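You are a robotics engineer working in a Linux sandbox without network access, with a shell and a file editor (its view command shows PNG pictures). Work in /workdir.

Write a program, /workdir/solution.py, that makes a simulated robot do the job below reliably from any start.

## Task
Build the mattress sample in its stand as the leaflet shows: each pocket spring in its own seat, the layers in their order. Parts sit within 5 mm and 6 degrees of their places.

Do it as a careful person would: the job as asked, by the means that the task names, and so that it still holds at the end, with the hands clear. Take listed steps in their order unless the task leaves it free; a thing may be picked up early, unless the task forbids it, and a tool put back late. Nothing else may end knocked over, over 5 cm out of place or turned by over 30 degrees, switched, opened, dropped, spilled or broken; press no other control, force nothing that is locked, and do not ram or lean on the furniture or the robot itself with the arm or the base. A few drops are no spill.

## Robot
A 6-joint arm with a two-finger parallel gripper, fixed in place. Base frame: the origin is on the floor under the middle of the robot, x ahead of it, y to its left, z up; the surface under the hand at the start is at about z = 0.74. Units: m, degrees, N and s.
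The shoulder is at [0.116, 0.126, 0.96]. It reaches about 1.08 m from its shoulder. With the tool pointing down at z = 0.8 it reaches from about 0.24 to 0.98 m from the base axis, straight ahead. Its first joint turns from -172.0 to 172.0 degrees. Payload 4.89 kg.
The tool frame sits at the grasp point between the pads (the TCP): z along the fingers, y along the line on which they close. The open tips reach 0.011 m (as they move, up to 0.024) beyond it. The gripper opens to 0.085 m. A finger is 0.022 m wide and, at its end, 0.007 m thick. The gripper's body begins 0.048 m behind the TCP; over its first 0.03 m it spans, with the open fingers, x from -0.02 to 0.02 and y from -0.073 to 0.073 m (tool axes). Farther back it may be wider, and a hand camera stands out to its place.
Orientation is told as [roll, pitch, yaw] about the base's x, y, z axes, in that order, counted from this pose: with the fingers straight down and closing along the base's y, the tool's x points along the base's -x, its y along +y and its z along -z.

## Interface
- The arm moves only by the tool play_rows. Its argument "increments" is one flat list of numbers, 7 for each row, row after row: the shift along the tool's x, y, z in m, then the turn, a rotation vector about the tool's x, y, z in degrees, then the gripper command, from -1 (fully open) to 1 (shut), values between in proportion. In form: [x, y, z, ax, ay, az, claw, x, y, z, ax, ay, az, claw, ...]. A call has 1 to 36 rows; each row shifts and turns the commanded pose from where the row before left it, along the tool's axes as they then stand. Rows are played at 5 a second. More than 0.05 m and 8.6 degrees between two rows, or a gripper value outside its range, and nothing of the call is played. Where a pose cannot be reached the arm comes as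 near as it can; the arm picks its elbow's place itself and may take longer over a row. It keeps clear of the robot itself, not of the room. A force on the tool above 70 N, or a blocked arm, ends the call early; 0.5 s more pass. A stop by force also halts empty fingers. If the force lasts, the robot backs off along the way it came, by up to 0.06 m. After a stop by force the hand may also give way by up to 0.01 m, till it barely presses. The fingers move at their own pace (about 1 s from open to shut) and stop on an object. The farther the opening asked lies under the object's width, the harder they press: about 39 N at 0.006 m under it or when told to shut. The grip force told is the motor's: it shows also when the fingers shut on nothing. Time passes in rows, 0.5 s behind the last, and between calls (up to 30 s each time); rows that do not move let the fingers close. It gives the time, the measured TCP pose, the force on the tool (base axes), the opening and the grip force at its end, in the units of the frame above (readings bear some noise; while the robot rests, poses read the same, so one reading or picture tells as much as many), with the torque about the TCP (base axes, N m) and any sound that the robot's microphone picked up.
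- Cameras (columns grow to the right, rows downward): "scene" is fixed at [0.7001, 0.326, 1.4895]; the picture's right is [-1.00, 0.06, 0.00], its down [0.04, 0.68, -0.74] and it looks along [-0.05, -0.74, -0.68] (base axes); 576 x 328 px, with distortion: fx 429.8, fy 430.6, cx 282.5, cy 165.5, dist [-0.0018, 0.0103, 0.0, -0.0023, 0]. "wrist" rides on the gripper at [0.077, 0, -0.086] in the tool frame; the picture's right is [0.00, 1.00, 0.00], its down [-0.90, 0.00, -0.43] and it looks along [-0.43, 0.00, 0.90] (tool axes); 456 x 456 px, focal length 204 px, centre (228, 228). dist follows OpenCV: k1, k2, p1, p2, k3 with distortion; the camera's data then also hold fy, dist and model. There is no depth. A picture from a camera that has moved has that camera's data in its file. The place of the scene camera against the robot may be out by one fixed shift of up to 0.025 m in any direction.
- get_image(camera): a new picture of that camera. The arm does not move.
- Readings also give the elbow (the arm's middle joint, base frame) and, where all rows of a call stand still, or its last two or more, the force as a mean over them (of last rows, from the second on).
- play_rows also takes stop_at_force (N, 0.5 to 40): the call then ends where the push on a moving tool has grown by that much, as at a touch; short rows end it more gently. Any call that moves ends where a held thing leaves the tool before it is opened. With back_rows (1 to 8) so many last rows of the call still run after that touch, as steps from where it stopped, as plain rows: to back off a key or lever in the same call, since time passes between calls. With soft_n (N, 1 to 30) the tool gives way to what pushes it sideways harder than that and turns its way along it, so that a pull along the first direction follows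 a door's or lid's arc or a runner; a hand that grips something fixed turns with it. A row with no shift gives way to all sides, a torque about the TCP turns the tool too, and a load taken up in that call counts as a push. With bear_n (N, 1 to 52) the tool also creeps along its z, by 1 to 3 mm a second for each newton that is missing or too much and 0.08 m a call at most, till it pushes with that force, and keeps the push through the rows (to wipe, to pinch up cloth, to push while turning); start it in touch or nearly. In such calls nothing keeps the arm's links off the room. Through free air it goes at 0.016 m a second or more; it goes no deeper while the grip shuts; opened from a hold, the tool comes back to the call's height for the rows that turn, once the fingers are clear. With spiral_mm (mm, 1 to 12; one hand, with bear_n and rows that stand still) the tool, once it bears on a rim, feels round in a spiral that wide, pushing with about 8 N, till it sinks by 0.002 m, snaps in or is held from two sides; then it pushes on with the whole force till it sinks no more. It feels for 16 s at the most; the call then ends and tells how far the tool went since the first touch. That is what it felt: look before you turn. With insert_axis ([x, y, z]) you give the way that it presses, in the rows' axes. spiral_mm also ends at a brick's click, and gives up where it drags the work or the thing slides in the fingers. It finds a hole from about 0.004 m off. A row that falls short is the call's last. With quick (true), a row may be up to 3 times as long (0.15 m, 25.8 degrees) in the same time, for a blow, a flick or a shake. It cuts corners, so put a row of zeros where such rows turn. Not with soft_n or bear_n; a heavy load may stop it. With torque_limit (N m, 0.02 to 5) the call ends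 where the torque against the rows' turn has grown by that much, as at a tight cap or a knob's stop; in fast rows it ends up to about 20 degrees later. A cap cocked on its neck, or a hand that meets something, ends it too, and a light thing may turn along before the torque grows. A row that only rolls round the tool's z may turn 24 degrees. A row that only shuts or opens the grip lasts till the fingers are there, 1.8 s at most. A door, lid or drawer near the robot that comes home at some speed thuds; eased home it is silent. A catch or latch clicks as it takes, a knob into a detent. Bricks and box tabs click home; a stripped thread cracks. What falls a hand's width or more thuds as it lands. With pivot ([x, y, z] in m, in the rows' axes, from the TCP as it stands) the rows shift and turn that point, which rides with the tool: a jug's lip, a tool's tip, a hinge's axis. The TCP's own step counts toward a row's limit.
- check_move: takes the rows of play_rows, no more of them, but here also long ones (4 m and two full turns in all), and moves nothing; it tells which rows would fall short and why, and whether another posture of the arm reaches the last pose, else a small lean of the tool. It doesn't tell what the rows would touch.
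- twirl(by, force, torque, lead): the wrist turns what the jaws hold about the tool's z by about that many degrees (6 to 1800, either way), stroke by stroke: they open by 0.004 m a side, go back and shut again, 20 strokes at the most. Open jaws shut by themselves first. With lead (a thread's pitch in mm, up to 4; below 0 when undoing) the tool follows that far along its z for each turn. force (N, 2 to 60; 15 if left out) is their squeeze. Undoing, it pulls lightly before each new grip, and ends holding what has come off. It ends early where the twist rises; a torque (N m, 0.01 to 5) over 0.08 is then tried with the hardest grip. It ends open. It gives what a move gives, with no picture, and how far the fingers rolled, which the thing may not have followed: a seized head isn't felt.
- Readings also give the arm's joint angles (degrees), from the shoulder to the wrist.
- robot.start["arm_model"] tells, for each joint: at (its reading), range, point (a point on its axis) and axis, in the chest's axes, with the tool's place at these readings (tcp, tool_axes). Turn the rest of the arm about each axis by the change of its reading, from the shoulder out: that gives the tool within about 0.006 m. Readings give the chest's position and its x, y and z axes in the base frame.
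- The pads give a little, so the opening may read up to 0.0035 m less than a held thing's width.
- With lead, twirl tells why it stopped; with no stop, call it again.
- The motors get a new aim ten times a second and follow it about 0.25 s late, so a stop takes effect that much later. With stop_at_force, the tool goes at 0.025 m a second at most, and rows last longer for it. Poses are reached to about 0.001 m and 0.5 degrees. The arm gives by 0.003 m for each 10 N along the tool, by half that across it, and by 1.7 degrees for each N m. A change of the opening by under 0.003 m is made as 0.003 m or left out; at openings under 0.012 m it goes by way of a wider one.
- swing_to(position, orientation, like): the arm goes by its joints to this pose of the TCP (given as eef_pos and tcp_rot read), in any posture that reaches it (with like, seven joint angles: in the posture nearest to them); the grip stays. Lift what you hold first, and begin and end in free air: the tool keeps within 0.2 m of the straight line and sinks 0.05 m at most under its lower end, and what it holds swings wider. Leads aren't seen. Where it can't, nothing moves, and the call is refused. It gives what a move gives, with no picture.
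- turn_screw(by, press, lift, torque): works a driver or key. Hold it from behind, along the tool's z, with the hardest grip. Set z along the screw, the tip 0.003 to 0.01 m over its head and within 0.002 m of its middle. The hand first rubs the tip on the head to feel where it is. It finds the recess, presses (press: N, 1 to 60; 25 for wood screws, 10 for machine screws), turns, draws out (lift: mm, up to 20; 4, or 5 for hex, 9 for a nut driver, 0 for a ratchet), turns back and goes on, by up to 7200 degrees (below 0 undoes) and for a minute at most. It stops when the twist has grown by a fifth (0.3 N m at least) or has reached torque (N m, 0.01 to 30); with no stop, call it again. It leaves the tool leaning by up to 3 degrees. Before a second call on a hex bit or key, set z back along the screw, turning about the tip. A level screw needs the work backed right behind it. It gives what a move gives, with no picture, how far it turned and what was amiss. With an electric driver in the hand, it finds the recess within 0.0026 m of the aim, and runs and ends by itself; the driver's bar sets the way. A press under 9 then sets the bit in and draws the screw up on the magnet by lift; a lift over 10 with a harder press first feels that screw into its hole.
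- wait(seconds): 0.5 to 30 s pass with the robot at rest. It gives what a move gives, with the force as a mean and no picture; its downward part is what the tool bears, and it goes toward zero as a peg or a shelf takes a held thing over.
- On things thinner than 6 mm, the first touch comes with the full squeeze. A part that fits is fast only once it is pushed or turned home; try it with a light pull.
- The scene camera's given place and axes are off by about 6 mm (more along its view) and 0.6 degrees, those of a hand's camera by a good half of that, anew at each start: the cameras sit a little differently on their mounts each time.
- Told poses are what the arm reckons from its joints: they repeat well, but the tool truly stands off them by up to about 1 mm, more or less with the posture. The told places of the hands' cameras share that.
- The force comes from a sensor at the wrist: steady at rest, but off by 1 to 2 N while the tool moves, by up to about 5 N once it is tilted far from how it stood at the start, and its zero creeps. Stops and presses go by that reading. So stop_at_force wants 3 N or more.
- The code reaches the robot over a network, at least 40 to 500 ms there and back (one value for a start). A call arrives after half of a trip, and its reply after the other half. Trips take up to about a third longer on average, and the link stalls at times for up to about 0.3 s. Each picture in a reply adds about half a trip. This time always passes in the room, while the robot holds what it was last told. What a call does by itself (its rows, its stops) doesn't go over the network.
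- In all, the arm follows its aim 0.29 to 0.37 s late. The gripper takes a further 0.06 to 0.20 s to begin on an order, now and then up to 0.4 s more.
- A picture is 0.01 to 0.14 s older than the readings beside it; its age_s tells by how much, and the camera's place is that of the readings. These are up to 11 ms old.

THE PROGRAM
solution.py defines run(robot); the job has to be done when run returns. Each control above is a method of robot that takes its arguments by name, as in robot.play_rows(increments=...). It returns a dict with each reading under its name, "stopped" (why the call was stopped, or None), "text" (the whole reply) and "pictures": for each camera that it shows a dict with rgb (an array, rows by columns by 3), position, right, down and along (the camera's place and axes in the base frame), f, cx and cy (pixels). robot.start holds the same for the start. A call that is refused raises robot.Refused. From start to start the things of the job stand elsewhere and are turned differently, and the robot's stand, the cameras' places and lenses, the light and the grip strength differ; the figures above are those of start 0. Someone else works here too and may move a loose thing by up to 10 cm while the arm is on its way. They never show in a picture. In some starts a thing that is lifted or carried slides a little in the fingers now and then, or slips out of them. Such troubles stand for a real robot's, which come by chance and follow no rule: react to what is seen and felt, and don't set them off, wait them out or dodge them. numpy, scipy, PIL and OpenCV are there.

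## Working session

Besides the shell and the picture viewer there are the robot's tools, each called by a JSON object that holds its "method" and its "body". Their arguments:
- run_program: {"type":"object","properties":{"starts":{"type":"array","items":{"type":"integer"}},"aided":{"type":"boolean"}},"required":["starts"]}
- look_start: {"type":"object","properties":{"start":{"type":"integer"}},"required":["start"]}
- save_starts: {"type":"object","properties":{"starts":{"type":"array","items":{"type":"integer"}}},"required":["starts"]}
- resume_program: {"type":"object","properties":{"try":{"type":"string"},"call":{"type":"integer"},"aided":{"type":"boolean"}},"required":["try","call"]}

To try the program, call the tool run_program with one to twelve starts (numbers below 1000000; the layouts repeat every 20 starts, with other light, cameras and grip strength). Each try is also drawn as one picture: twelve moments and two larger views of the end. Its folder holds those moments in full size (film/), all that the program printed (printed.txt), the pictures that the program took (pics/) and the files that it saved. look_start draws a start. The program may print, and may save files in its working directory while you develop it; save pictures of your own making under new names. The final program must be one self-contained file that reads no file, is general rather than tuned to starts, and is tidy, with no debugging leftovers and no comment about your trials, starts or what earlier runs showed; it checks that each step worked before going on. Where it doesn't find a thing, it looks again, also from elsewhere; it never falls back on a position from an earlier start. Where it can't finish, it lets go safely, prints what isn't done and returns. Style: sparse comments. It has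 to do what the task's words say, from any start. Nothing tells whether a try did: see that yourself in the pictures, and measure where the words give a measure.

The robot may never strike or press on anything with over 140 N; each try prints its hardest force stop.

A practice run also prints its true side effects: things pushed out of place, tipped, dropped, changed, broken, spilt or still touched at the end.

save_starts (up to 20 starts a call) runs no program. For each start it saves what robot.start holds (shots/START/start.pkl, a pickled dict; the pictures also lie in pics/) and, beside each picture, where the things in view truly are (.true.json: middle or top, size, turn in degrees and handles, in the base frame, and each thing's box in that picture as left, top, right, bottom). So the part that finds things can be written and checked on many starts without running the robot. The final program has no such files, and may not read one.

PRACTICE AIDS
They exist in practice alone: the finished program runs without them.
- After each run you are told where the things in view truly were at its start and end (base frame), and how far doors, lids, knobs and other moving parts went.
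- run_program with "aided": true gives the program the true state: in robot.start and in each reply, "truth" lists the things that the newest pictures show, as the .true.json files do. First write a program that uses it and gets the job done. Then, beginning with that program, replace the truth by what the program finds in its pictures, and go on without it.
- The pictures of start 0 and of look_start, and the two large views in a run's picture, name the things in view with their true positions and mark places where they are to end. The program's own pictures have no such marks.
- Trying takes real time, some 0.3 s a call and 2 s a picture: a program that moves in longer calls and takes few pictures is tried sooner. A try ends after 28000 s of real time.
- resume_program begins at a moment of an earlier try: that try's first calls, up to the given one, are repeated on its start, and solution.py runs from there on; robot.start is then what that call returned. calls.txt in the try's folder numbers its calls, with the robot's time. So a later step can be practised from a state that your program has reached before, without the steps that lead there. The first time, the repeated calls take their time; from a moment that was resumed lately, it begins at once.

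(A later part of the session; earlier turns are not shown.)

```bash
cd /workdir && cat src/b_vision.py
```

```text
# ---------------------------------------------------------------- vision

FLAT = (0.03, 0.03, 0.0002, 0.03, 0.03, 10)
SNUG = (0.001, 0.001, 0.0002, 0.03, 0.03, 0.4)
LOOSE = (0.003, 0.003, 0.003, 2, 2, 2)
FREE = (0.01, 0.01, 0.01, 8, 8, 8)
SURE, GOOD, FAIR, POOR = 0.85, 0.75, 0.62, 0.5
VIVID = ("green", "yellow", "blue")
OUTLINE_BIAS = pose((0, -0.00045, -0.0002))
RANDOM = np.random.default_rng(0)


class View:
    COARSE = 3

    def __init__(self, picture, tool=None, opening=OPEN, mount=None):
        self.rgb = cv2.GaussianBlur(np.asarray(picture["rgb"], np.float32), (0, 0), 0.6)
        self.told = pose(picture["position"])
        axes = np.c_[picture["right"], picture["down"], picture["along"]]
        self.told[:3, :3] = Rotation.from_matrix(axes).as_matrix()
        self.focal = np.array([picture["f"], picture.get("fy", picture["f"])])
        self.centre = np.array([picture["cx"], picture["cy"]]) - 0.5
        self.size = np.array(self.rgb.shape[1::-1])
        self.radial = picture.get("dist", (0, 0))[:2]
        self.tool = tool
        self.hand = [] if tool is None else [s.moved(tool) for s in hand_solids(opening)]
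        self.grey, self.maps = np.median(self.rgb.reshape(-1, 3), 0), {}
        self.burnt = cv2.blur(self.rgb.max(2), (7, 7)) > 243
        self.set_mount(np.eye(4) if mount is None else mount)
        self.hide([])

    def set_mount(self, mount):
        self.camera = self.told @ mount
        self.eye = self.camera[:3, 3]
        u, v = np.meshgrid(*[np.arange(0, n, self.COARSE) + 1.0 for n in self.size])
        self.rays = np.dstack([(np.dstack([u, v]) - self.centre) / self.focal, np.ones_like(u)]) @ self.camera[:3, :3].T
        self.depths = {}

    def project(self, points):
        q = (points - self.eye) @ self.camera[:3, :3]
        xy = q[..., :2] / np.maximum(q[..., 2:], 0.01)
        if any(self.radial):
            r2 = np.minimum((xy ** 2).sum(-1, keepdims=True), 1)
            xy = xy * (1 + self.radial[0] * r2 + self.radial[1] * r2 ** 2)
        return xy * self.focal + self.centre, q[..., 2]

    def hide(self, solids):
        """Notes how far the camera sees before the hand or these solids block it."""
        reach = np.full(self.rays.shape[:2], 9, np.float32)
        for solid in self.hand + solids:
            if solid.distance(self.eye) > 0.012:
                if solid not in self.depths:
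                    self.depths[solid] = solid.depth(self.eye, self.rays).astype(np.float32)
                reach = np.minimum(reach, self.depths[solid])
        self.reach = cv2.erode(reach, np.ones((3, 3), np.uint8))

    def sight(self, points):
        """The pixels of points, and whether each is in the open."""
        uv, depth = self.project(points)
        pixel = np.clip(np.rint(uv), 0, self.size - 1).astype(int)
        u, v = pixel[..., 0], pixel[..., 1]
        framed = ((uv > 3) & (uv < self.size - 4)).all(-1) & (depth > 0.02)
        return u, v, framed & (depth < self.reach[v // self.COARSE, u // self.COARSE] + 0.012)

    def balance(self, table_points):
        u, v, seen = self.sight(table_points)
        if seen.sum() > 20:
            self.grey, self.maps = np.median(self.rgb[v[seen], u[seen]], 0), {}

    def map(self, colour):
        if colour not in self.maps:
            self.maps[colour] = self.likeness(colour).astype(np.float32)
        return self.maps[colour]

    def likeness(self, colour):
        """How well each pixel, taken against the table's grey, fits the colour."""
        rgb = np.log((cv2.GaussianBlur(self.rgb, (0, 0), 1.0) + 4) / (self.grey + 4))
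        light, red, blue = rgb.mean(2), rgb[..., 0] - rgb[..., 1], rgb[..., 2] - rgb[..., 1]
        if colour == "blue":
            return ramp(blue - red, 0.25, 0.42)
        if colour == "green":
            return ramp(-red, 0.06, 0.14) * ramp(-blue, 0.02, 0.09)
        if colour == "yellow":
            return ramp(-blue - 2 * np.maximum(red, 0), 0.12, 0.28) * ramp(light, -0.9, -0.6) * ramp(red, -0.12, -0.06)
        if colour == "wood":
            return ramp(red, 0.08, 0.18) * ramp(red - blue, 0.2, 0.4) * ramp(red + 0.4 * blue, -0.05, 0.05)
        if colour == "slate":
            return ramp(-light, 0.12, 0.3) * ramp(blue, -0.01, 0.05) * ramp(red - blue, -0.35, -0.25)
        if colour == "lilac":
            red, blue = cv2.blur(red, (5, 5)), cv2.blur(blue, (5, 5))
            return ramp(-np.abs(blue - 0.04), -0.034, -0.02) * ramp(red, -0.02, 0) * ramp(-np.abs(light), -0.3, -0.2) * ~self.burnt
        if colour == "print":
            detail = np.abs(rgb - cv2.GaussianBlur(rgb, (0, 0), 3)).mean(2)
            return ramp(cv2.GaussianBlur(np.minimum(detail, 0.03), (0, 0), 5), 0.008, 0.016)
        bright = min(0.3, 0.9 * np.log(255 / self.grey.mean()))
        return ramp(light, 0.05 * bright, bright) * ramp(-np.hypot(red, blue), -0.16, -0.08)

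    def find_edges(self, points, tangents, kinds, span, colour):
        """Offsets across an outline to the edges that the picture shows, with their strength."""
        uv = self.project(points)[0]
        along = unit(self.project(points + 0.0005 * tangents)[0] - uv)
        across = np.c_[-along[:, 1], along[:, 0]]
        steps = np.arange(-span - 1.5, span + 1.6, 0.5)
        line = uv[:, None] + steps[:, None] * across[:, None]
        profile = sum(cv2.remap(self.rgb, (line + k * along[:, None]).astype(np.float32), None, cv2.INTER_LINEAR,
                                borderMode=cv2.BORDER_REPLICATE) for k in (-1.5, 0, 1.5)) / 3
        level = profile.mean((1, 2))[:, None] + 40
        slope = profile[:, 3:-1] - profile[:, 1:-3]
        grey = profile.mean(2)
        dip = (grey[:, 4:] + grey[:, :-4]) / 2 - grey[:, 2:-2]
        contrast = np.sqrt((slope ** 2).mean(2))
        responses = (contrast, slope.mean(2), 2 * dip, -dip, contrast)
        response = np.maximum(np.choose(kinds[:, None], responses), 0) / level
        left, mid, right = response[:, :-2], response[:, 1:-1], response[:, 2:]
        strength = ramp(mid, 0.005, 1) ** 0.5 * ((mid >= left) & (mid > right))
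        if colour in VIVID:
            own = cv2.remap(self.map(colour), line.astype(np.float32), None, cv2.INTER_LINEAR, borderMode=cv2.BORDER_REPLICATE)
            strength *= 0.2 + np.abs(own[:, 6:] - own[:, :-6])
        offsets = steps[3:-3] + 0.25 * (left - right) / np.minimum(left - 2 * mid + right, -1e-9)
        best = np.arange(len(uv)), (strength * np.exp(-(steps[3:-3] / span) ** 2)).argmax(1)
        return across, np.clip(offsets[best], -span, span), ramp(mid[best], 0.008, 0.035) * (strength[best] > 0)


def edge_terms(shape, T, view, span):
    """Per open outline sample: offset in pixels, weight, derivatives by the shape's and the camera's pose, tangent."""
    local, tangents, kinds = shape.outline(view, T)
    u, v, seen = view.sight(apply(T, local))
    seen &= (kinds != SEAM) | ~view.burnt[v, u]
    if seen.sum() < 4:
        return np.zeros(0), np.zeros(0), np.zeros((0, 12)), np.zeros((0, 3))
    local, tangents, points = local[seen], tangents[seen], apply(T, local[seen])
    across, offset, weight = view.find_edges(points, tangents @ T[:3, :3].T, kinds[seen], span, shape.colour)
    q = (points - view.eye) @ view.camera[:3, :3]
    g = np.c_[across * view.focal, -(across * view.focal * q[:, :2]).sum(1) / q[:, 2]] / q[:, 2:]
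    own = g @ view.camera[:3, :3].T @ T[:3, :3]
    return offset, weight, np.c_[own, np.cross(local, own), -g, -np.cross(q, g)], tangents


def all_terms(shape, T, views, span):
    return [np.concatenate(column) for column in zip(*(edge_terms(shape, T, view, span) for view in views))]


def robust_step(terms, prior, drift, span):
    offset, weight, J, _ = terms
    step, scale, J = np.zeros(len(prior)), 0.3 + 0.5 * span, J[:, :len(prior)]
    for _ in range(4):
        w = weight / (1 + ((offset - J @ step) / scale) ** 2) ** 2
        step = np.linalg.solve((J.T * w) @ J + np.diag(prior), J.T @ (w * offset) - prior * drift)
    return step


def prior_of(spread):
    return 1 / np.r_[spread[:3], np.radians(spread[3:])] ** 2


def fit(shape, guess, views, spread, spans=(6, 4, 3, 2, 2)):
    """Refines a pose. spread: how far it may be off along (m) and about (degrees) its own axes."""
    T = guess
    for span in spans:
        step = robust_step(all_terms(shape, T, views, span), prior_of(spread), to_twist(inverse(guess) @ T), span)
        T = T @ from_twist(step)
    return T


def support(shape, T, views):
    """How well the open outline lies on edges, lengthwise and crosswise alike; low where little of it shows."""
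    offset, weight, _, tangents = all_terms(shape, T, views, 2)
    if not len(offset):
        return 0.0
    agree = weight * np.exp(-(offset / 1.4) ** 2)
    lengthwise = (np.abs(tangents[:, 0]) > 0.9) | shape.round
    shares = [agree[group].mean() for group in (lengthwise, ~lengthwise) if group.sum() >= 10] or [0.0]
    return np.prod(shares) ** (1 / len(shares)) * min(len(offset) / (0.25 * len(shape.outline(views[0], T)[0]) + 1), 1)


def exposure(shape, T, view):
    """The share of the outline that the view would show."""
    points = apply(T, shape.outline(view, T)[0])
    return view.sight(points)[2].sum() / max(len(points), 1)


def marking(shape, T, views):
    """The evidence that a one-sided layer has its top face where this pose has it."""
    marks = copy(shape)
    marks.edges = shape.edges[shape.edges[:, 12] != STEP]
    offset, weight = all_terms(marks, T, views, 2)[:2]
    return (weight * np.exp(-(offset / 1.4) ** 2)).mean() if len(offset) > 15 else 0.2 + 0.01 * T[2, 2]


def right_side(shape, T, views):
    return max(T, T @ pose(roll=180), key=lambda T: marking(shape, T, views)) if shape.one_sided else T


def calibrate(guess, views):
    """Fits the stand and the wrist camera's seat on its mount together."""
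    T, mount = guess, np.eye(4)
    prior = np.r_[prior_of(FLAT), prior_of((0.003, 0.003, 0.004, 0.3, 0.3, 0.3))]
    for span in (12, 10, 8, 6, 4, 3, 2, 2):
        drift = np.r_[to_twist(inverse(guess) @ T), to_twist(mount)]
        step = robust_step(all_terms(STAND, T, views, span), prior, drift, span)
        T, mount = T @ from_twist(step[:6]), mount @ from_twist(step[6:])
        for view in views:
            view.set_mount(mount)
    return T, mount @ OUTLINE_BIAS


def coloured(points, views, colour):
    """Mean likeness of each row of points over the views that show them, and how many do."""
    total = count = 0
    for view in views:
        u, v, seen = view.sight(points)
        total, count = total + (view.map(colour)[v, u] * seen).sum(-1), count + seen.sum(-1)
    return total / np.maximum(count, 1), count / points.shape[-2]


def colour_merit(shape, poses, views):
    share, shown = coloured(apply(poses, shape.inside), views, shape.colour)
    return (share - 0.6 * coloured(apply(poses, shape.around), views, shape.colour)[0]) * np.minimum(shown / 0.6, 1)


def propose(shape, views, centres, turns, spread, count=10):
    """Distinct poses near the given centres and turns that the colours fit best."""
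    radius, least = (0.043, 0.15) if shape is STAND else (0.012, 0.5)
    share, shown = coloured(centres[:, None] + ring(radius, shape.inside[:, 2].mean(), 8), views, shape.colour)
    centres = centres[(share > least) & (shown > 0.5)]
    if not len(centres):
        return []
    picks = RANDOM.permutation(len(centres) * len(turns))[:60000]
    poses = shifted(turns[picks % len(turns)], centres[picks // len(turns)])
    poses = poses[np.argsort(-coloured(apply(poses, shape.inside[::3]), views, shape.colour)[0])[:12000]]
    merit = colour_merit(shape, poses, views)
    marks = apply(poses, shape.inside[[0, -1]].mean(0) + np.outer((-1, 1), np.ptp(shape.inside, axis=0) / 2))
    jitter = np.minimum(np.r_[spread[:3], np.radians(spread[3:])], [0.008] * 3 + [0.12] * 3)
    chosen = []
    while len(chosen) < count and merit.max() > 0.1:
        best = merit.argmax()
        merit[np.linalg.norm(marks - marks[best], axis=2).max(1) < 0.025] = 0
        T = poses[best]
        for scale in (1, 1, 0.6, 0.6, 0.3, 0.3):
            tries = T @ from_twist(RANDOM.normal(size=(150, 6)) * jitter * scale * (np.arange(150) > 0)[:, None])
            T = tries[colour_merit(shape, tries, views).argmax()]
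        chosen.append(T)
    return chosen


def rate(shape, T, views):
    return support(shape, T, views) * ramp(coloured(apply(T, shape.inside), views, shape.colour)[0], 0.1, 0.5)


def best_fit(shape, guesses, views, spread, plausible=lambda T: True):
    fitted = filter(plausible, (fit(shape, T, views, spread, (8, 6, 4, 3, 2, 2)) for T in guesses))
    return max(((rate(shape, T, views), T) for T in fitted), key=lambda c: c[0], default=(0, None))


def slid(T):
    """Guesses along a long shape's length, where its outline tells least."""
    return [T @ pose((x, 0, 0)) for x in np.arange(-3, 4) * 0.01]


def search(shape, views, centres, turns, spread, plausible=lambda T: True):
    """The rating and the pose of the best match for a shape."""
    guesses = propose(shape, views, centres, turns, spread)
    best = best_fit(shape, guesses, views, spread, plausible)
    if best[0] > 0.3 and not shape.round:
        best = max(best, best_fit(shape, slid(best[1]), views, spread, plausible), key=lambda c: c[0])
    shake = (0.008, 0.008, 0.008, 0.15, 0.15, 0) if shape.round else (0.006, 0.008, 0.008, 0.8, 0.03, 0.03)
    for guess in guesses[:5] if spread is FREE else ():
        if best[0] < SURE:
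            starts = np.array([guess, guess if best[1] is None else best[1]] * 8) @ from_twist(RANDOM.normal(size=(16, 6)) * shake)
            best = max(best, best_fit(shape, starts, views, spread, plausible), key=lambda c: c[0])
    return best


def spins(step, full=180, start=0.0, pitch=0.0):
    return np.array([pose(yaw=start + yaw, pitch=pitch) for yaw in np.arange(0, full, step)])


def patch(T, x, y, heights, step):
    """Points over the table within ranges x and y of a frame."""
    points = apply(T, grid(np.arange(*x, step), np.arange(*y, step), np.zeros(1)))
    return np.vstack([np.c_[points[:, :2], np.full(len(points), TABLE + h)] for h in heights])
```

```bash
cd /workdir && cat src/c_world.py src/d_arm.py
```

```text
# ---------------------------------------------------------------- what is where

class Thing:
    def __init__(self, shape):
        self.shape, self.last_seen = shape, None
        self.put(None)

    def put(self, T):
        self.pose = T
        self.solids = [] if T is None else [s.moved(T) for s in self.shape.solids]
        self.last_seen = self.last_seen if T is None else T


def levelled(shape, T):
    """The same pose with z up where the shape allows, and a spring's y level."""
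    if T[2, 2] < 0 and not shape.one_sided:
        T = T @ pose(roll=180)
    return T @ pose(yaw=np.degrees(np.arctan2(-T[2, 1], -T[2, 0]))) if shape.round else T


def aligned(shape, T, like):
    """The pose that means the same for the shape and is turned most like another."""
    if not shape.one_sided and T[:3, 2] @ like[:3, 2] < 0:
        T = T @ pose(roll=180)
    yaw = heading(inverse(T) @ like)
    return T @ pose(yaw=yaw if shape.round else 180 * round(yaw / 180))


def misfit(shape, T, place):
    """How far a part is from a place, in m and degrees."""
    return apart(T, place), turn_between(aligned(shape, T, place), place)


class World:
    STEPS = ((FOAM,), (WHITE, BLUE, BLUE, WHITE), (FELT,), (LATEX,), (QUILT,))
    AREA = ((-0.56, 0.62), (-0.35, 0.42))

    def __init__(self):
        self.stand, self.leaflet = Thing(STAND), Thing(LEAFLET)
        self.parts = [Thing(shape) for step in self.STEPS for shape in step]

    def solids(self, without=None):
        return [s for thing in (self.stand, self.leaflet, *self.parts) if thing is not without for s in thing.solids]

    def places(self):
        """For each step of the leaflet, the shapes and their poses in the stand."""
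        steps, level = [], BOARD
        for shapes in self.STEPS:
            frame, xs, height = self.stand.pose, (0,), shapes[0].height
            if shapes[0].round:
                xs, level, foam = SEATS, level - SEAT_DEPTH, self.holder(*steps[0][0])
                if foam:
                    frame = pose((*foam.pose[:2, 3], TABLE), heading(frame) + wrap(2 * (heading(foam.pose) - heading(frame))) / 2)
            steps.append([(shape, frame @ pose((x, 0, level + height / 2))) for shape, x in zip(shapes, xs)])
            level += height
        return steps

    def progress(self):
        """The parts that sit right, and the next step's free places as (step, index)."""
        seated = []
        for number, step in enumerate(self.places()):
            holders = [self.holder(*place) for place in step]
            seated += filter(None, holders)
            if not all(holders):
                return seated, [(number, i) for i, holder in enumerate(holders) if not holder]
        return seated, []

    def place(self, slot):
        return self.places()[slot[0]][slot[1]]

    def holder(self, shape, place):
        for part in self.parts:
            if part.shape is shape and part.pose is not None:
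                off, turn = misfit(shape, part.pose, place)
                if off < 0.0042 and turn < 4.5:
                    return part
        return None

    def in_stand(self, part):
        if part.pose is None:
            return False
        points = apply(inverse(self.stand.pose) @ part.pose, part.shape.hull)
        return bool((np.abs(points[:, :2]) < (0.135, 0.036)).all(1).any())

    def covered(self, part):
        """Whether another part lies on this one."""
        above = apply(part.pose, part.shape.hull * 0.8) + np.outer((0.012, 0.025), (0, 0, 1))[:, None]
        higher = [p for p in self.parts if p.pose is not None and p.pose[2, 3] > part.pose[2, 3] + 0.008]
        return clearance(above, [s for p in higher for s in p.solids]) < 0

    def lost(self):
        return [part for part in self.parts if part.pose is None]

    def prepare(self, views, thing):
        for view in views:
            view.hide(self.solids(without=thing))

    def balance(self, view):
        view.hide(self.solids())
        view.balance(patch(self.stand.pose, (-0.55, 0.55), (-0.25, 0.3), (0,), 0.012))

    def move_stand(self, T):
        T = T if T[:2, 1] @ T[:2, 3] > 0 else T @ pose(yaw=180)
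        if self.stand.pose is not None:
            change = T @ inverse(self.stand.pose)
            for part in filter(self.in_stand, self.parts):
                part.put(change @ part.pose)
        self.stand.put(T)

    def stand_stays(self, view):
        self.prepare([view], self.stand)
        T = fit(STAND, self.stand.pose, [view], SNUG, (2, 2))
        return exposure(STAND, T, view) < 0.25 or support(STAND, T, [view]) > POOR

    def track_stand(self, views):
        """Follows the stand in views from several sides; tells whether it was seen."""
        self.prepare(views, self.stand)
        T = fit(STAND, self.stand.pose, views, FLAT)
        rating = support(STAND, T, views)
        if rating < GOOD:
            found = search(STAND, views, patch(T, (-0.15, 0.15), (-0.15, 0.15), (0,), 0.008), spins(4), FLAT)
            rating, T = max((rating - 0.05, T), found, key=lambda c: c[0])
        if rating > FAIR:
            self.move_stand(T)
        return rating > FAIR

    def find_leaflet(self, views):
        self.prepare(views, self.leaflet)
        behind = patch(self.stand.pose, (-0.35, 0.35), (0.12, 0.45), (0,), 0.015)
        rating, T = search(LEAFLET, views, behind, spins(5, 61, heading(self.stand.pose) - 30), FLAT)
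        if rating > POOR:
            self.leaflet.put(T)

    def resting(self, part):
        """The part's pose set exactly level, if it stands on the table or in its place, and its play there."""
        if tilt(part.pose) < 4 and abs(part.pose[2, 3] - TABLE - part.shape.height / 2) < 0.004:
            return pose((*part.pose[:2, 3], TABLE + part.shape.height / 2), heading(part.pose)), FLAT
        for shape, place in sum(self.places(), []):
            if self.holder(shape, place) is part:
                return pose((*part.pose[:2, 3], place[2, 3]), heading(part.pose)), SNUG
        return part.pose, LOOSE

    def track(self, part, views):
        """Checks a part at its known pose; tells whether it is there, or None where too little shows."""
        self.prepare(views, part)
        shape, (guess, play) = part.shape, self.resting(part)
        views = [view for view in views if exposure(shape, guess, view) >= 0.45]
        if not views or self.covered(part):
            return None
        T = fit(shape, guess, views, play, (2, 2) if play is SNUG else (6, 4, 3, 2, 2))
        rating = support(shape, T, views)
        if rating < GOOD:
            free = fit(shape, guess, views, LOOSE)
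            rise, sight = (free - guess)[2, 3], free[:3, 3] - views[0].eye
            doubt = 0.15 * (play is not LOOSE)
            rating, T = max((rating, T), (support(shape, free, views) - doubt, free), key=lambda c: c[0])
            if T is free and doubt and len(views) == 1 and abs(rise) < 0.008 and tilt(free) < 1.5:
                # One picture tells distance poorly, so a level part counts as resting where it did.
                T = shifted(free, -rise / sight[2] * sight)
        if rating < (POOR if play is SNUG else FAIR) or not self.plausible(part, T):
            return False
        part.put(levelled(shape, T))
        return True

    def take_stock(self, views):
        """Checks the known things in views from several sides, and searches them for the others."""
        if self.leaflet.pose is None:
            self.find_leaflet(views)
        inside = list(filter(self.in_stand, self.parts[::-1]))
        for part in self.parts:
            if part not in inside and part.pose is not None and self.track(part, views) is False:
                part.put(None)
        for part in sorted(self.lost(), key=lambda p: (p.shape.colour == "white", p.shape.round)):
            part.put(self.find(part, views, POOR))
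        for part in inside:
            if self.track(part, views) is False:
                # A missing part may lie on this one and hide it.
                T = self.find(part, views, FAIR if self.lost() else POOR)
                part.put(part.pose if T is None and self.lost() else T)

    def bearers(self, part):
        return [s for s in self.solids(without=part) if s not in self.leaflet.solids]

    def plausible(self, part, T):
        """Parts stay in the work area, and neither float nor sink into the table or each other."""
        (left, right), (front, back) = self.AREA
        x, y = (inverse(self.stand.pose) @ T)[:2, 3]
        points = apply(T, np.r_[part.shape.hull, 0.1 * part.shape.hull[::5]])
        height = points[:, 2].min() - TABLE
        return (left < x < right and front < y < back and height > -0.005 and clearance(points, self.solids(without=part)) > -0.009
                and min(height, clearance(points, self.bearers(part))) < 0.008)

    def find(self, part, views, least):
        """Looks for a part where it last was, then all over: standing as usual first, then in any attitude."""
        self.prepare(views, part)
        shape, plausible = part.shape, lambda T: self.plausible(part, T)
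        area = patch(self.stand.pose, *self.AREA, (0,), 0.008)
        space = np.vstack([area[RANDOM.random(len(area)) < 0.5] + [0, 0, h] for h in np.arange(0.012, 0.24, 0.009)])
        space = space[np.min([space[:, 2] - TABLE] + [s.distance(space) for s in self.bearers(part)], axis=0) < 0.06]
        turns = from_twist(np.c_[np.zeros((3000, 3)), Rotation.random(3000, random_state=0).as_rotvec()])
        if shape.round:
            usual, fallen = (spins(180), FLAT), (spins(8, pitch=90), (0.0005, 0.02, 0.02, 10, 2, 0.1))
        else:
            usual, fallen = (spins(4), FLAT), (spins(4) @ pose(roll=90), (0.03, 0.0005, 0.03, 1, 10, 0.03))
        stages = [(0, shape, area + [0, 0, shape.height / 2], *usual), (0.05, shape, area + [0, 0, shape.width / 2], *fallen)]
        if shape.one_sided:
            stages.append((0.05, shape.underside, *stages[0][2:]))
        best = (0, None)
        if part.last_seen is not None:
            best = best_fit(shape, [part.last_seen], views, LOOSE, plausible)
            rolls = shifted(part.last_seen, -part.last_seen[:3, 3]) @ from_twist(RANDOM.normal(size=(300, 6)) * (0, 0, 0, 2, 0.1, 0.1))
            near = space[np.linalg.norm((space - part.last_seen[:3, 3])[:, :2], axis=1) < 0.12]
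            stages.append((0.12, shape, near, turns if shape.round else rolls, FREE))
        for doubt, model, *where in stages + [(0.12, shape, space, turns, FREE)]:
            rating, T = search(model, views, *where, plausible)
            best = max(best, (rating - doubt, T), key=lambda c: c[0])
            if best[0] > SURE - doubt:
                break
        return levelled(shape, right_side(shape, best[1], views)) if best[0] > least else None


# ---------------------------------------------------------------- the arm

class Trouble(Exception):
    """A step did not work; the job takes stock and tries again."""


@lru_cache(maxsize=None)
def hand_points(opening, step):
    return np.vstack([s.surface(step) for s in hand_solids(opening)])


class Arm:
    UPPER, FOREARM, SIDE, WRIST, HAND = 0.425, 0.392, 0.134, 0.1, 0.242
    # The first joint's limit beside the robot's mast, by the upper arm's lean.
    MAST = ((26, 35, 40, 46, 61), (-107, -112, -115, -121, -145))

    def __init__(self, robot):
        self.robot = robot
        self.base = np.add(robot.start["chest position"], robot.start["arm_model"]["point"][0])
        self.body = Solid.between((-0.15, -0.17, 0.5), (0.2, 0.17, 1.1))
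        self.asked = OPEN
        self.read(robot.start)
        self.aim = self.tool

    def read(self, reply):
        roll, pitch, yaw = reply["tcp_rot"]
        self.tool = pose(reply["eef_pos"], yaw, pitch, roll) @ DOWN
        self.opening, self.squeeze = reply["width"], reply["grasp_force"]
        self.stopped, self.joints = reply["stopped"], reply["joint angles"]

    def posture(self, tools):
        """For tool poses: the margin to the arm's limits in degrees, the last joint, and points along the links."""
        along = tools[:, :3, 2]
        wrist = tools[:, :3, 3] - self.HAND * along - self.base
        radius = np.maximum(np.hypot(wrist[:, 0], wrist[:, 1]), 0.2)
        turn = np.arctan2(wrist[:, 1], wrist[:, 0]) - np.arcsin(self.SIDE / radius)
        out = np.c_[np.cos(turn), np.sin(turn), 0 * turn]
        left = np.cross([0, 0, 1], out)
        axis = unit(np.cross(along, left))
        end = wrist - self.WRIST * axis - self.SIDE * left
        span = np.linalg.norm(end, axis=1)
        rise = np.arccos(np.clip((self.UPPER ** 2 + span ** 2 - self.FOREARM ** 2) / (2 * self.UPPER * span), -1, 1))
        lean = np.arctan2((end * out).sum(1), end[:, 2]) - rise
        roll = np.degrees(np.arctan2((np.cross(tools[:, :3, 0], axis) * along).sum(1), -(axis * tools[:, :3, 0]).sum(1)))
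        margin = np.min([np.degrees(turn) - np.interp(np.degrees(lean), *self.MAST), 2 * np.degrees(rise) - 12,
                         172 - np.abs(roll), 200 * (radius - 0.3)], axis=0)
        elbow = self.UPPER * (np.sin(lean)[:, None] * out + np.cos(lean)[:, None] * [0, 0, 1])
        links = [wrist - 0.5 * self.WRIST * axis, end + self.SIDE * left, end + 0.06 * left, end, (2 * end + elbow) / 3]
        return margin, roll, np.stack(links, 1) + self.base

    def unfold(self):
        """Swings the arm, where it stands with its shoulder or wrist flipped, into the posture that paths are planned for."""
        x, y = (self.tool[:3, 3] - self.base)[:2]
        azimuth = np.degrees(np.arctan2(y, x))
        if abs(wrap(self.joints[0] - azimuth)) < 90 and self.joints[5] > 0:
            return
        for turn, height in product(sorted(range(-80, 81, 20), key=lambda a: abs(a - azimuth)), (1.12, 1.25)):
            spot = (pose((*self.base[:2], height), turn) @ pose((0.48, self.SIDE, 0)))[:3, 3]
            try:
                self.read(self.robot.swing_to(position=spot.tolist(), orientation=[0, 0, turn], like=[turn, 0, 0, 90, 90, 90, 0]))
            except self.robot.Refused:
                continue
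            self.aim = self.tool
            return
        raise Trouble("the arm has no way out of its posture")

    def rows(self, path, openings=None):
        steps = inverse(np.concatenate([self.aim[None], path[:-1]])) @ path
        turns = Rotation.from_matrix(steps[:, :3, :3]).as_rotvec(degrees=True)
        openings = np.full(len(path), self.asked) if openings is None else openings
        return np.c_[steps[:, :3, 3], turns, 1 - 2 * openings / OPEN]

    def agrees(self, path):
        """Whether the robot's own check lets the path pass."""
        coarse = path[np.unique(np.linspace(0, len(path) - 1, 30).round().astype(int))]
        try:
            return "fall short" not in self.robot.check_move(increments=self.rows(coarse).ravel().tolist())["text"]
        except self.robot.Refused:
            return False

    def follow(self, path, **options):
        """Plays a path; ends early, with self.stopped set, at a touch or a slip."""
        rows = self.rows(np.concatenate([path, path[-1:]]))
        for start in range(0, len(rows), 36):
            reply = self.robot.play_rows(increments=rows[start:start + 36].ravel().tolist(), **options)
            self.read(reply)
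            self.aim = self.tool.copy()
            if turn_between(path[-1], self.tool) < 0.6:
                # The reading lags small turns, so rows count mostly from the commanded orientation.
                self.aim[:3, :3] = between(path[-1], self.tool, 4)[0, :3, :3]
            if self.stopped:
                return
            if "out of reach" in reply["text"]:
                raise Trouble("a pose was out of reach")

    def go(self, goal, step=0.025, **options):
        count = int(max(apart(self.tool, goal) / step, turn_between(self.tool, goal) / 5)) + 1
        self.follow(between(self.aim, goal, count), **options)

    def feel(self, goal, force):
        """Goes slowly, and tells whether a touch ended the move."""
        self.go(goal, 0.005, stop_at_force=force)
        return bool(self.stopped)

    def grip(self, opening):
        self.asked = opening
        self.follow(self.aim[None])

    def let_go(self):
        """Opens slowly, since a soft part springs back and can catch on fingers that leave fast."""
        self.asked = READY
        openings = np.r_[np.arange(SHUT + 0.003, 0.06, 0.003), 0.066, [READY] * 4]
        self.read(self.robot.play_rows(increments=self.rows(np.array([self.aim] * len(openings)), openings).ravel().tolist()))
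        self.aim[:3, 3] = self.tool[:3, 3]

    def holds(self):
        """Soft parts push back only weakly, so a low reading is taken again."""
        if self.squeeze < 1:
            self.squeeze = self.robot.wait(seconds=0.5)["grasp_force"]
        return self.squeeze >= 1

    def picture(self, camera):
        return self.robot.get_image(camera=camera)["pictures"][camera]
```

```bash
cd /workdir && cat src/e_plan.py
```

```text
# ---------------------------------------------------------------- planning

HOVER, LIFT = 0.075, 0.025
# Grips that cost more only serve to shift a part on the table.
FIRM = 2.9


def grips(shape):
    """Ways to hold a part, plainest first: a cost, and the tool's pose in the part's frame.

    The wrist camera should see a seat or an end of a held layer.
    """
    if shape.round:
        holds = ((0, 0.03, 0), (3, 0.03, 0.012), (4, 0, 0), (5, 0, 0.012))
        ways = [(cost + abs(pitch) / 15, pose((0, 0, level), pitch=pitch) @ pose((0, 0, back)))
                for (cost, level, back), pitch in product(holds, range(-90, 91, 15))]
    else:
        def astride(shift, pitch):
            a = np.radians(pitch)
            reach = (0.011 + tip_travel(SHUT)) * np.cos(a) + 0.011 * abs(np.sin(a))
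            return pose((shift, 0, reach + 0.001 - shape.height / 2), pitch=pitch)

        ways, over = [], pose(roll=180)
        for pitch, shift in product((0, 15, -15, 30, 45, 60), (0, -0.012, -0.025, -0.04, -0.06, -0.08, 0.02, 0.04, 0.06, 0.08)):
            T = astride(shift, pitch)
            ends = apply(inverse(T @ DOWN), np.array([[-0.128, 0, shape.height / 2], [0.128, 0, shape.height / 2]]))
            sight = np.degrees(np.arctan2(ends[:, 0] - 0.077, ends[:, 2] + 0.086))
            blind = shape is not FOAM and not ((sight < 17.5) & (sight > -57)).any()
            cost = abs(pitch) / 15 + 20 * abs(shift) + 600 * shift ** 2
            ways += [(cost + 3 * blind, T)] + [(cost + 6, over @ T)] * (shape.one_sided and pitch <= 30)
        # A layer that stands on its edge is pinched by its faces; one that lies upside down is taken by an end.
        ways += [(4 + 20 * abs(shift), pose(roll=90) @ pose((shift, 0, 0.025), yaw)) for shift, yaw in product((0, -0.04, 0.04), (0, 180))]
        ways += [(cost, over @ astride(0.11, pitch)) for cost, pitch in ((4, 60), (5, 50)) if shape.one_sided]
    return [(cost, T @ DOWN) for cost, T in sorted(ways, key=lambda way: way[0])]


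def pinched(shape, grip):
    return not shape.round and abs(grip[1, 1]) < 0.5


def crowding(room):
    return 3 * ramp(0.008 - room, 0, 0.005)


def turn_path(start, goal, spin):
    """Orientations from start to goal, by share of the way, turning about the vertical the short or long way."""
    change = Rotation.from_matrix(goal[:3, :3] @ start[:3, :3].T)
    yaw = wrap(2 * np.degrees(np.arctan2(*change.as_quat()[2:])))
    swing = (Rotation.from_euler("z", -yaw, degrees=True) * change).as_rotvec()
    yaw -= spin * 360 * np.sign(yaw)

    def at(share):
        turn = Rotation.from_rotvec(np.outer(share, (0, 0, np.radians(yaw)))) * Rotation.from_rotvec(np.outer(share, swing))
        return turn.as_matrix() @ start[:3, :3]
    return abs(yaw) + np.degrees(np.linalg.norm(swing)), at


class Planner:
    def __init__(self, arm, world):
        self.arm, self.world = arm, world
        self.whim = 0.0

    def obstacles(self, without=None):
        return self.world.solids(without) + [self.arm.body]

    def room(self, tool, rise, solids, opening=READY):
        """The hand's clearance on its way straight down to a pose; negative where it cannot go."""
        if tool[2, 2] > -0.45 or apply(tool, hand_points(0.05, 0.02))[:, 2].min() < TABLE:
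            return -1
        tools = np.array([raised(tool, z) for z in np.linspace(0, rise, int(rise / 0.012) + 2)])
        margin, _, links = self.arm.posture(tools)
        if margin.min() < 0.7 or links[..., 2].min() < TABLE + 0.07 or clearance(links, solids, 0.07) < 0.07:
            return -1
        return clearance(apply(tools, hand_points(opening, 0.007)), solids, 0.01)

    def routes(self, start, goal, part=None, seat=None):
        """Clear paths between two tool poses, cheapest first. A part in the hand travels low."""
        a, b = start[:3, 3], goal[:3, 3]
        solids = self.obstacles(part)
        hand = hand_points(READY, 0.02)
        laden = hand if part is None else np.r_[hand, apply(seat, part.shape.hull)]
        under = 0 if part is None else TABLE - (laden @ start[:3, :3].T)[:, 2].min()
        vias = (a + b)[:2] / 2 + grid(*[np.arange(-3, 4) * 0.09] * 2)
        detours = np.linalg.norm(vias - a[:2], axis=1) + np.linalg.norm(vias - b[:2], axis=1) - np.linalg.norm((a - b)[:2])
        vias = [(0, a[:2], 0), (0, b[:2], 1)] + [(0.08, v, share) for v in vias[detours < 0.3] for share in (1, 0.5, 0)]
        floors = [z for z in np.arange(0.82, 1.12, 0.035) if z > min(a[2], b[2])] + [0]
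        options = []
        for (turn, at), floor, (cost, via, share) in product([turn_path(start, goal, spin) for spin in (0, 1)], floors, vias):
            first, second = max(floor, a[2]), max(floor, b[2])
            corners = np.array([a, [*a[:2], first], [*via, first], [*via, second], [*b[:2], second], b])
            lengths = np.linalg.norm(np.diff(corners, axis=0), axis=1)
            shares = np.array([0, 0, share, share, 1, 1])
            effort = lengths + 0.001 * turn * np.diff(shares)
            drop = 0 if part is None else (corners[1:, 2] + corners[:-1, 2]) / 2 - under
            options.append((cost + (effort * (1 + 6 * drop)).sum(), corners, lengths, shares, turn, at))
        for _, corners, lengths, shares, turn, at in sorted(options, key=lambda option: option[0]):
            counts = np.ceil(np.maximum(lengths / 0.025, np.diff(shares) * turn / 6) - 1e-6).astype(int)
            along = np.concatenate([[0]] + [leg + np.r_[np.arange(1, n + 1), n] / n for leg, n in enumerate(counts) if n])
            path = np.tile(np.eye(4), (len(along), 1, 1))
            path[:, :3, 3] = np.stack([np.interp(along, range(6), c) for c in corners.T], 1)
            path[:, :3, :3] = at(np.interp(along, range(6), shares))
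            margin, roll, links = self.arm.posture(path)
            if margin.min() < min(0, margin[0] - 0.2) or np.abs(np.diff(roll)).max(initial=0) > 90:
                continue
            level = (along >= 1) & (along <= 4) & (along > 0)
            swept = apply(path[level], laden)
            if level.any() and (swept[..., 2].min() < TABLE + 0.008 or clearance(swept, solids, 0.018) < 0.018):
                continue
            if clearance(apply(path[along > 4], hand) if along[-1] > 4 else b, solids, 0.002) < 0.002:
                continue
            if clearance(links, solids, 0.065) >= 0.065:
                yield path

    def viewpoints(self, spot, yaw):
        """Tool poses from which the wrist camera looks down on a spot, best first."""
        azimuth = max(np.arctan2(spot[1], spot[0]), np.radians(-65))
        inward = unit(0.55 * np.array([np.cos(azimuth), np.sin(azimuth), 0]) - [*spot[:2], 0])
        for back in np.arange(0, 0.45, 0.06):
            lean = from_twist(np.r_[0, 0, 0, 0.7 * np.arctan2(back, 0.4) * np.cross([0, 0, 1], inward)])
            tool = shifted(lean @ pose(yaw=yaw) @ DOWN, [*spot[:2], 1.135] + back * inward) @ pose((-0.077, 0, 0.086))
            if self.arm.posture(tool[None])[0][0] > 1:
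                yield tool

    def variants(self, shape, T):
        """The poses that mean the same for this shape."""
        if not shape.round:
            return [T, T @ pose(yaw=180)]
        if tilt(T) < 10:
            T = T @ pose(yaw=heading(self.world.stand.pose) - heading(T))
        ends = [T] if tilt(T) < 45 else [T, T @ pose(roll=180)]
        return [end @ turn for end in ends for turn in spins(15, 360)]

    def targets(self, part, slot):
        """Poses to put a part in, with their costs: its slot or, without one, a free spot on the table."""
        shape, stand = part.shape, self.world.stand.pose
        if slot:
            place = self.world.place(slot)[1]
            x = (inverse(stand) @ place)[0, 3]
            if not shape.round:
                return [(0, place), (0, place @ pose(yaw=180))]
            # From beyond a post the wrist camera cannot see an outer seat.
            turns = product(((0, 0), (1.5 if abs(x) > 0.05 else 0.2, 180)), ((0, 0), (0.6, -20), (0.6, 20)))
            return [(a + b, place @ pose(yaw=180 * (x < 0) + side + skew)) for (a, side), (b, skew) in turns]
        def tipped(x, y, **turn):
            edge = np.array([x, y, -shape.height / 2])
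            return pose(edge, **turn) @ pose(-edge)

        flat = (-0.15, -0.19, 0.15), shape.height / 2, spins(45, 360)
        along = (-0.15, -0.18, 0.15), shape.height / 2, spins(180, 360)
        rests = [(0, *flat, pose())]
        if shape.round:
            # A spring that has to stay lying goes along the stand's front, where a leaning hand can stand it up.
            rests += [(5, (-0.15, -0.19), shape.width / 2, spins(180, 360, pitch=pitch), pose()) for pitch in (90, -90)]
        elif abs(part.pose[2, 1]) > 0.5:
            # A layer on its edge or upside down is set down aslant, and falls flat.
            rests += [(1, *along, tipped(0, -s * shape.width / 2, roll=50 * s)) for s in (-1, 1)]
        if shape.one_sided and part.pose[2, 2] < 0:
            rests += [(slant / 60, *along, tipped(-0.128, 0, pitch=-slant)) for slant in (62, 72)] + [(2, *flat, pose(roll=180))]
        solids, found = self.obstacles(part), []
        for x, (cost, ys, height, turns, tip) in product((0, -0.1, 0.1, -0.2, 0.2), rests):
            for spot in (stand @ pose((x, y, height)) for y in ys):
                ease = self.arm.posture((pose(spot[:3, 3], np.degrees(np.arctan2(spot[1, 3], spot[0, 3]))) @ DOWN)[None])[0][0]
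                for rest in spot @ turns if ease > 3 else ():
                    way = apart(rest @ tip, part.pose)
                    if way > 0.06 and clearance(apply(np.array([rest, rest @ tip]), shape.hull), solids) > 0.035:
                        found.append((cost + 3 * way + ramp(12 - ease, 0, 9), rest @ tip))
        return found

    def headroom(self, part, target, slot):
        """How far above its target a part moves in."""
        if not slot:
            return 0.04
        return 0.122 if part.shape.round else max(TABLE + RIM + 0.022 - target[2, 3] + part.shape.height / 2, 0.022)

    def landings(self, part, seat, slot, targets):
        """The targets that the hand can serve, holding the part so, with their costs; cheapest first."""
        solids, count = self.obstacles(part), 0
        for cost, target in sorted(targets, key=lambda t: t[0]):
            room = self.room(target @ inverse(seat), max(self.headroom(part, target, slot), 0.06), solids)
            if room > 0.003:
                yield cost + crowding(room) + self.whim * RANDOM.random(), target
                count += 1
                if count == 6:
                    return

    def approaches(self, part, seat, slot, target, start):
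        """Where the hand stops to look before it puts the part down: beside the stand, or else above the target."""
        above = raised(target @ inverse(seat), self.headroom(part, target, slot))
        beside = [shifted(above, side * self.world.stand.pose[:3, 1]) for side in (-0.13, 0.13)] if slot else []
        solids = self.obstacles(part)

        def over_things(T):
            low = raised(T @ seat, TABLE + 0.03 + part.shape.height / 2 - (T @ seat)[2, 3])
            return clearance(apply(low, part.shape.hull), solids) < 0

        stops = sorted(beside, key=lambda T: (over_things(T), apart(T, start))) + [above]
        return [T for T in stops if self.arm.posture(between(above, T, 4))[0].min() > 0.3]

    def grasp(self, part, slot):
        """The tool's pose and its grip for taking a part so that it can go to the slot, or None."""
        targets, solids = self.targets(part, slot), self.obstacles()
        best, least = None, np.inf
        for cost, grip in grips(part.shape):
            if cost >= least or (slot and cost > FIRM):
                break
            rooms = [(T @ grip, self.room(T @ grip, HOVER, solids)) for T in self.variants(part.shape, part.pose)]
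            picks = [(crowding(room) + self.whim * RANDOM.random() + turn_between(self.arm.tool, tool) / 400, tool)
                     for tool, room in rooms if room > 0.003]
            seat = inverse(grip)
            landings = list(self.landings(part, seat, slot, targets)) if picks else []
            pairs = [(cost + a + b + self.wrist_travel(tool, target @ grip) / 300, tool, target)
                     for (a, tool), (b, target) in product(picks, landings)]
            for total, tool, target in sorted(pairs, key=lambda pair: pair[0])[:2]:
                start = raised(tool, LIFT)
                stops = self.approaches(part, seat, slot, target, start) if total < least else []
                if any(self.linked(start, stop, part, seat) for stop in stops) and self.linked(self.arm.tool, raised(tool, HOVER)):
                    best, least = (tool, grip), total
        return best

    def linked(self, *journey):
        return next(self.routes(*journey), None) is not None

    def wrist_travel(self, a, b):
        return np.ptp(self.arm.posture(np.array([a, b]))[1])

    def takeable(self, part, changes):
        """Whether a part could be taken if some parts lay as given."""
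        before = {other: other.pose for other in changes}
        for other, T in changes.items():
            other.put(T)
        grasp = self.grasp(part, None)
        for other, T in before.items():
            other.put(T)
        return bool(grasp)

    def stroke(self, part, way, length, height):
        """The first and last pose of the pointed fingers for a push, or None."""
        points = apply(part.pose, part.shape.hull)
        behind = (points[np.abs(points[:, 2] - TABLE - height - 0.012) < 0.016] - part.pose[:3, 3]) @ way
        for lean, spin in product((0, 15, 30), (180, 0, 90, -90)) if len(behind) else ():
            tip = [*(part.pose[:3, 3] + (behind.min() - 0.02) * way)[:2], TABLE + height + 0.0002 * lean]
            first = pose(tip, np.degrees(np.arctan2(way[1], way[0])), -lean) @ pose((0, 0, 0.011 + tip_travel(POINTED)), spin) @ DOWN
            last = shifted(first, (length + 0.008) * way)
            if self.room(first, HOVER, self.obstacles(), POINTED) > 0.003:
                if all(self.room(T, HOVER, self.obstacles(part), POINTED) > 0.003 for T in between(first, last, 6)):
                    if self.linked(self.arm.tool, raised(first, HOVER)):
                        return first, last
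        return None

    def shove(self, part):
        """A push through a part's middle after which it can be taken, or None."""
        T, hull, solids = part.pose, part.shape.hull, self.obstacles(part)
        least = min(clearance(apply(T, hull), solids), 0) - 0.003
        ways = [unit(s * axis * [1, 1, 0]) for axis in T[:3, :3].T if abs(axis[2]) < 0.7 for s in (-1, 1)]
        for length, way in product((0.04, 0.07, 0.1, 0.13), ways):
            end = shifted(T, length * way)
            if clearance(apply(between(T, end, 4), hull), solids) > least:
                push = self.stroke(part, way, length, 0.004) or self.stroke(part, way, length, BOARD + 0.005)
                if push and self.takeable(part, {part: end}):
                    return push
        return None

    def agenda(self):
        """The parts to move next with their slots (None for a spot on the table), best first."""
        world = self.world
        seated, slots = world.progress()
        loose = [p for p in world.parts if p not in seated and p.pose is not None]
        strays = [p for p in loose if world.in_stand(p)]
        wanted = []
        for slot in slots:
            shape, place = world.place(slot)
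            wanted += [(p, slot) for p in sorted(loose, key=lambda p: apart(p.pose, place)) if p.shape is shape]
        yield from [(p, slot) for p, slot in wanted if not strays or strays == [p]]
        stuck = strays or list(dict.fromkeys(p for p, _ in wanted))
        yield from [(p, None) for p in stuck]
        for part in stuck:
            near = sorted([p for p in loose if p is not part and apart(p.pose, part.pose) < 0.25],
                          key=lambda p: clearance(apply(part.pose, part.shape.hull), p.solids, 0.2))
            if near and self.takeable(part, dict.fromkeys(near)):
                yield from [(p, None) for p in near]

    def next_move(self):
        """The part to take, its slot and the grasp; or else a part to push, no slot and the push."""
        stuck = []
        for part, slot in self.agenda():
            if not self.world.covered(part):
                grasp = self.grasp(part, slot)
                if grasp:
                    return part, slot, grasp, None
                stuck.append(part)
        for part in dict.fromkeys(stuck):
            push = self.shove(part)
            if push:
                return part, None, None, push
        raise Trouble("no part of the next step can be taken")
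```

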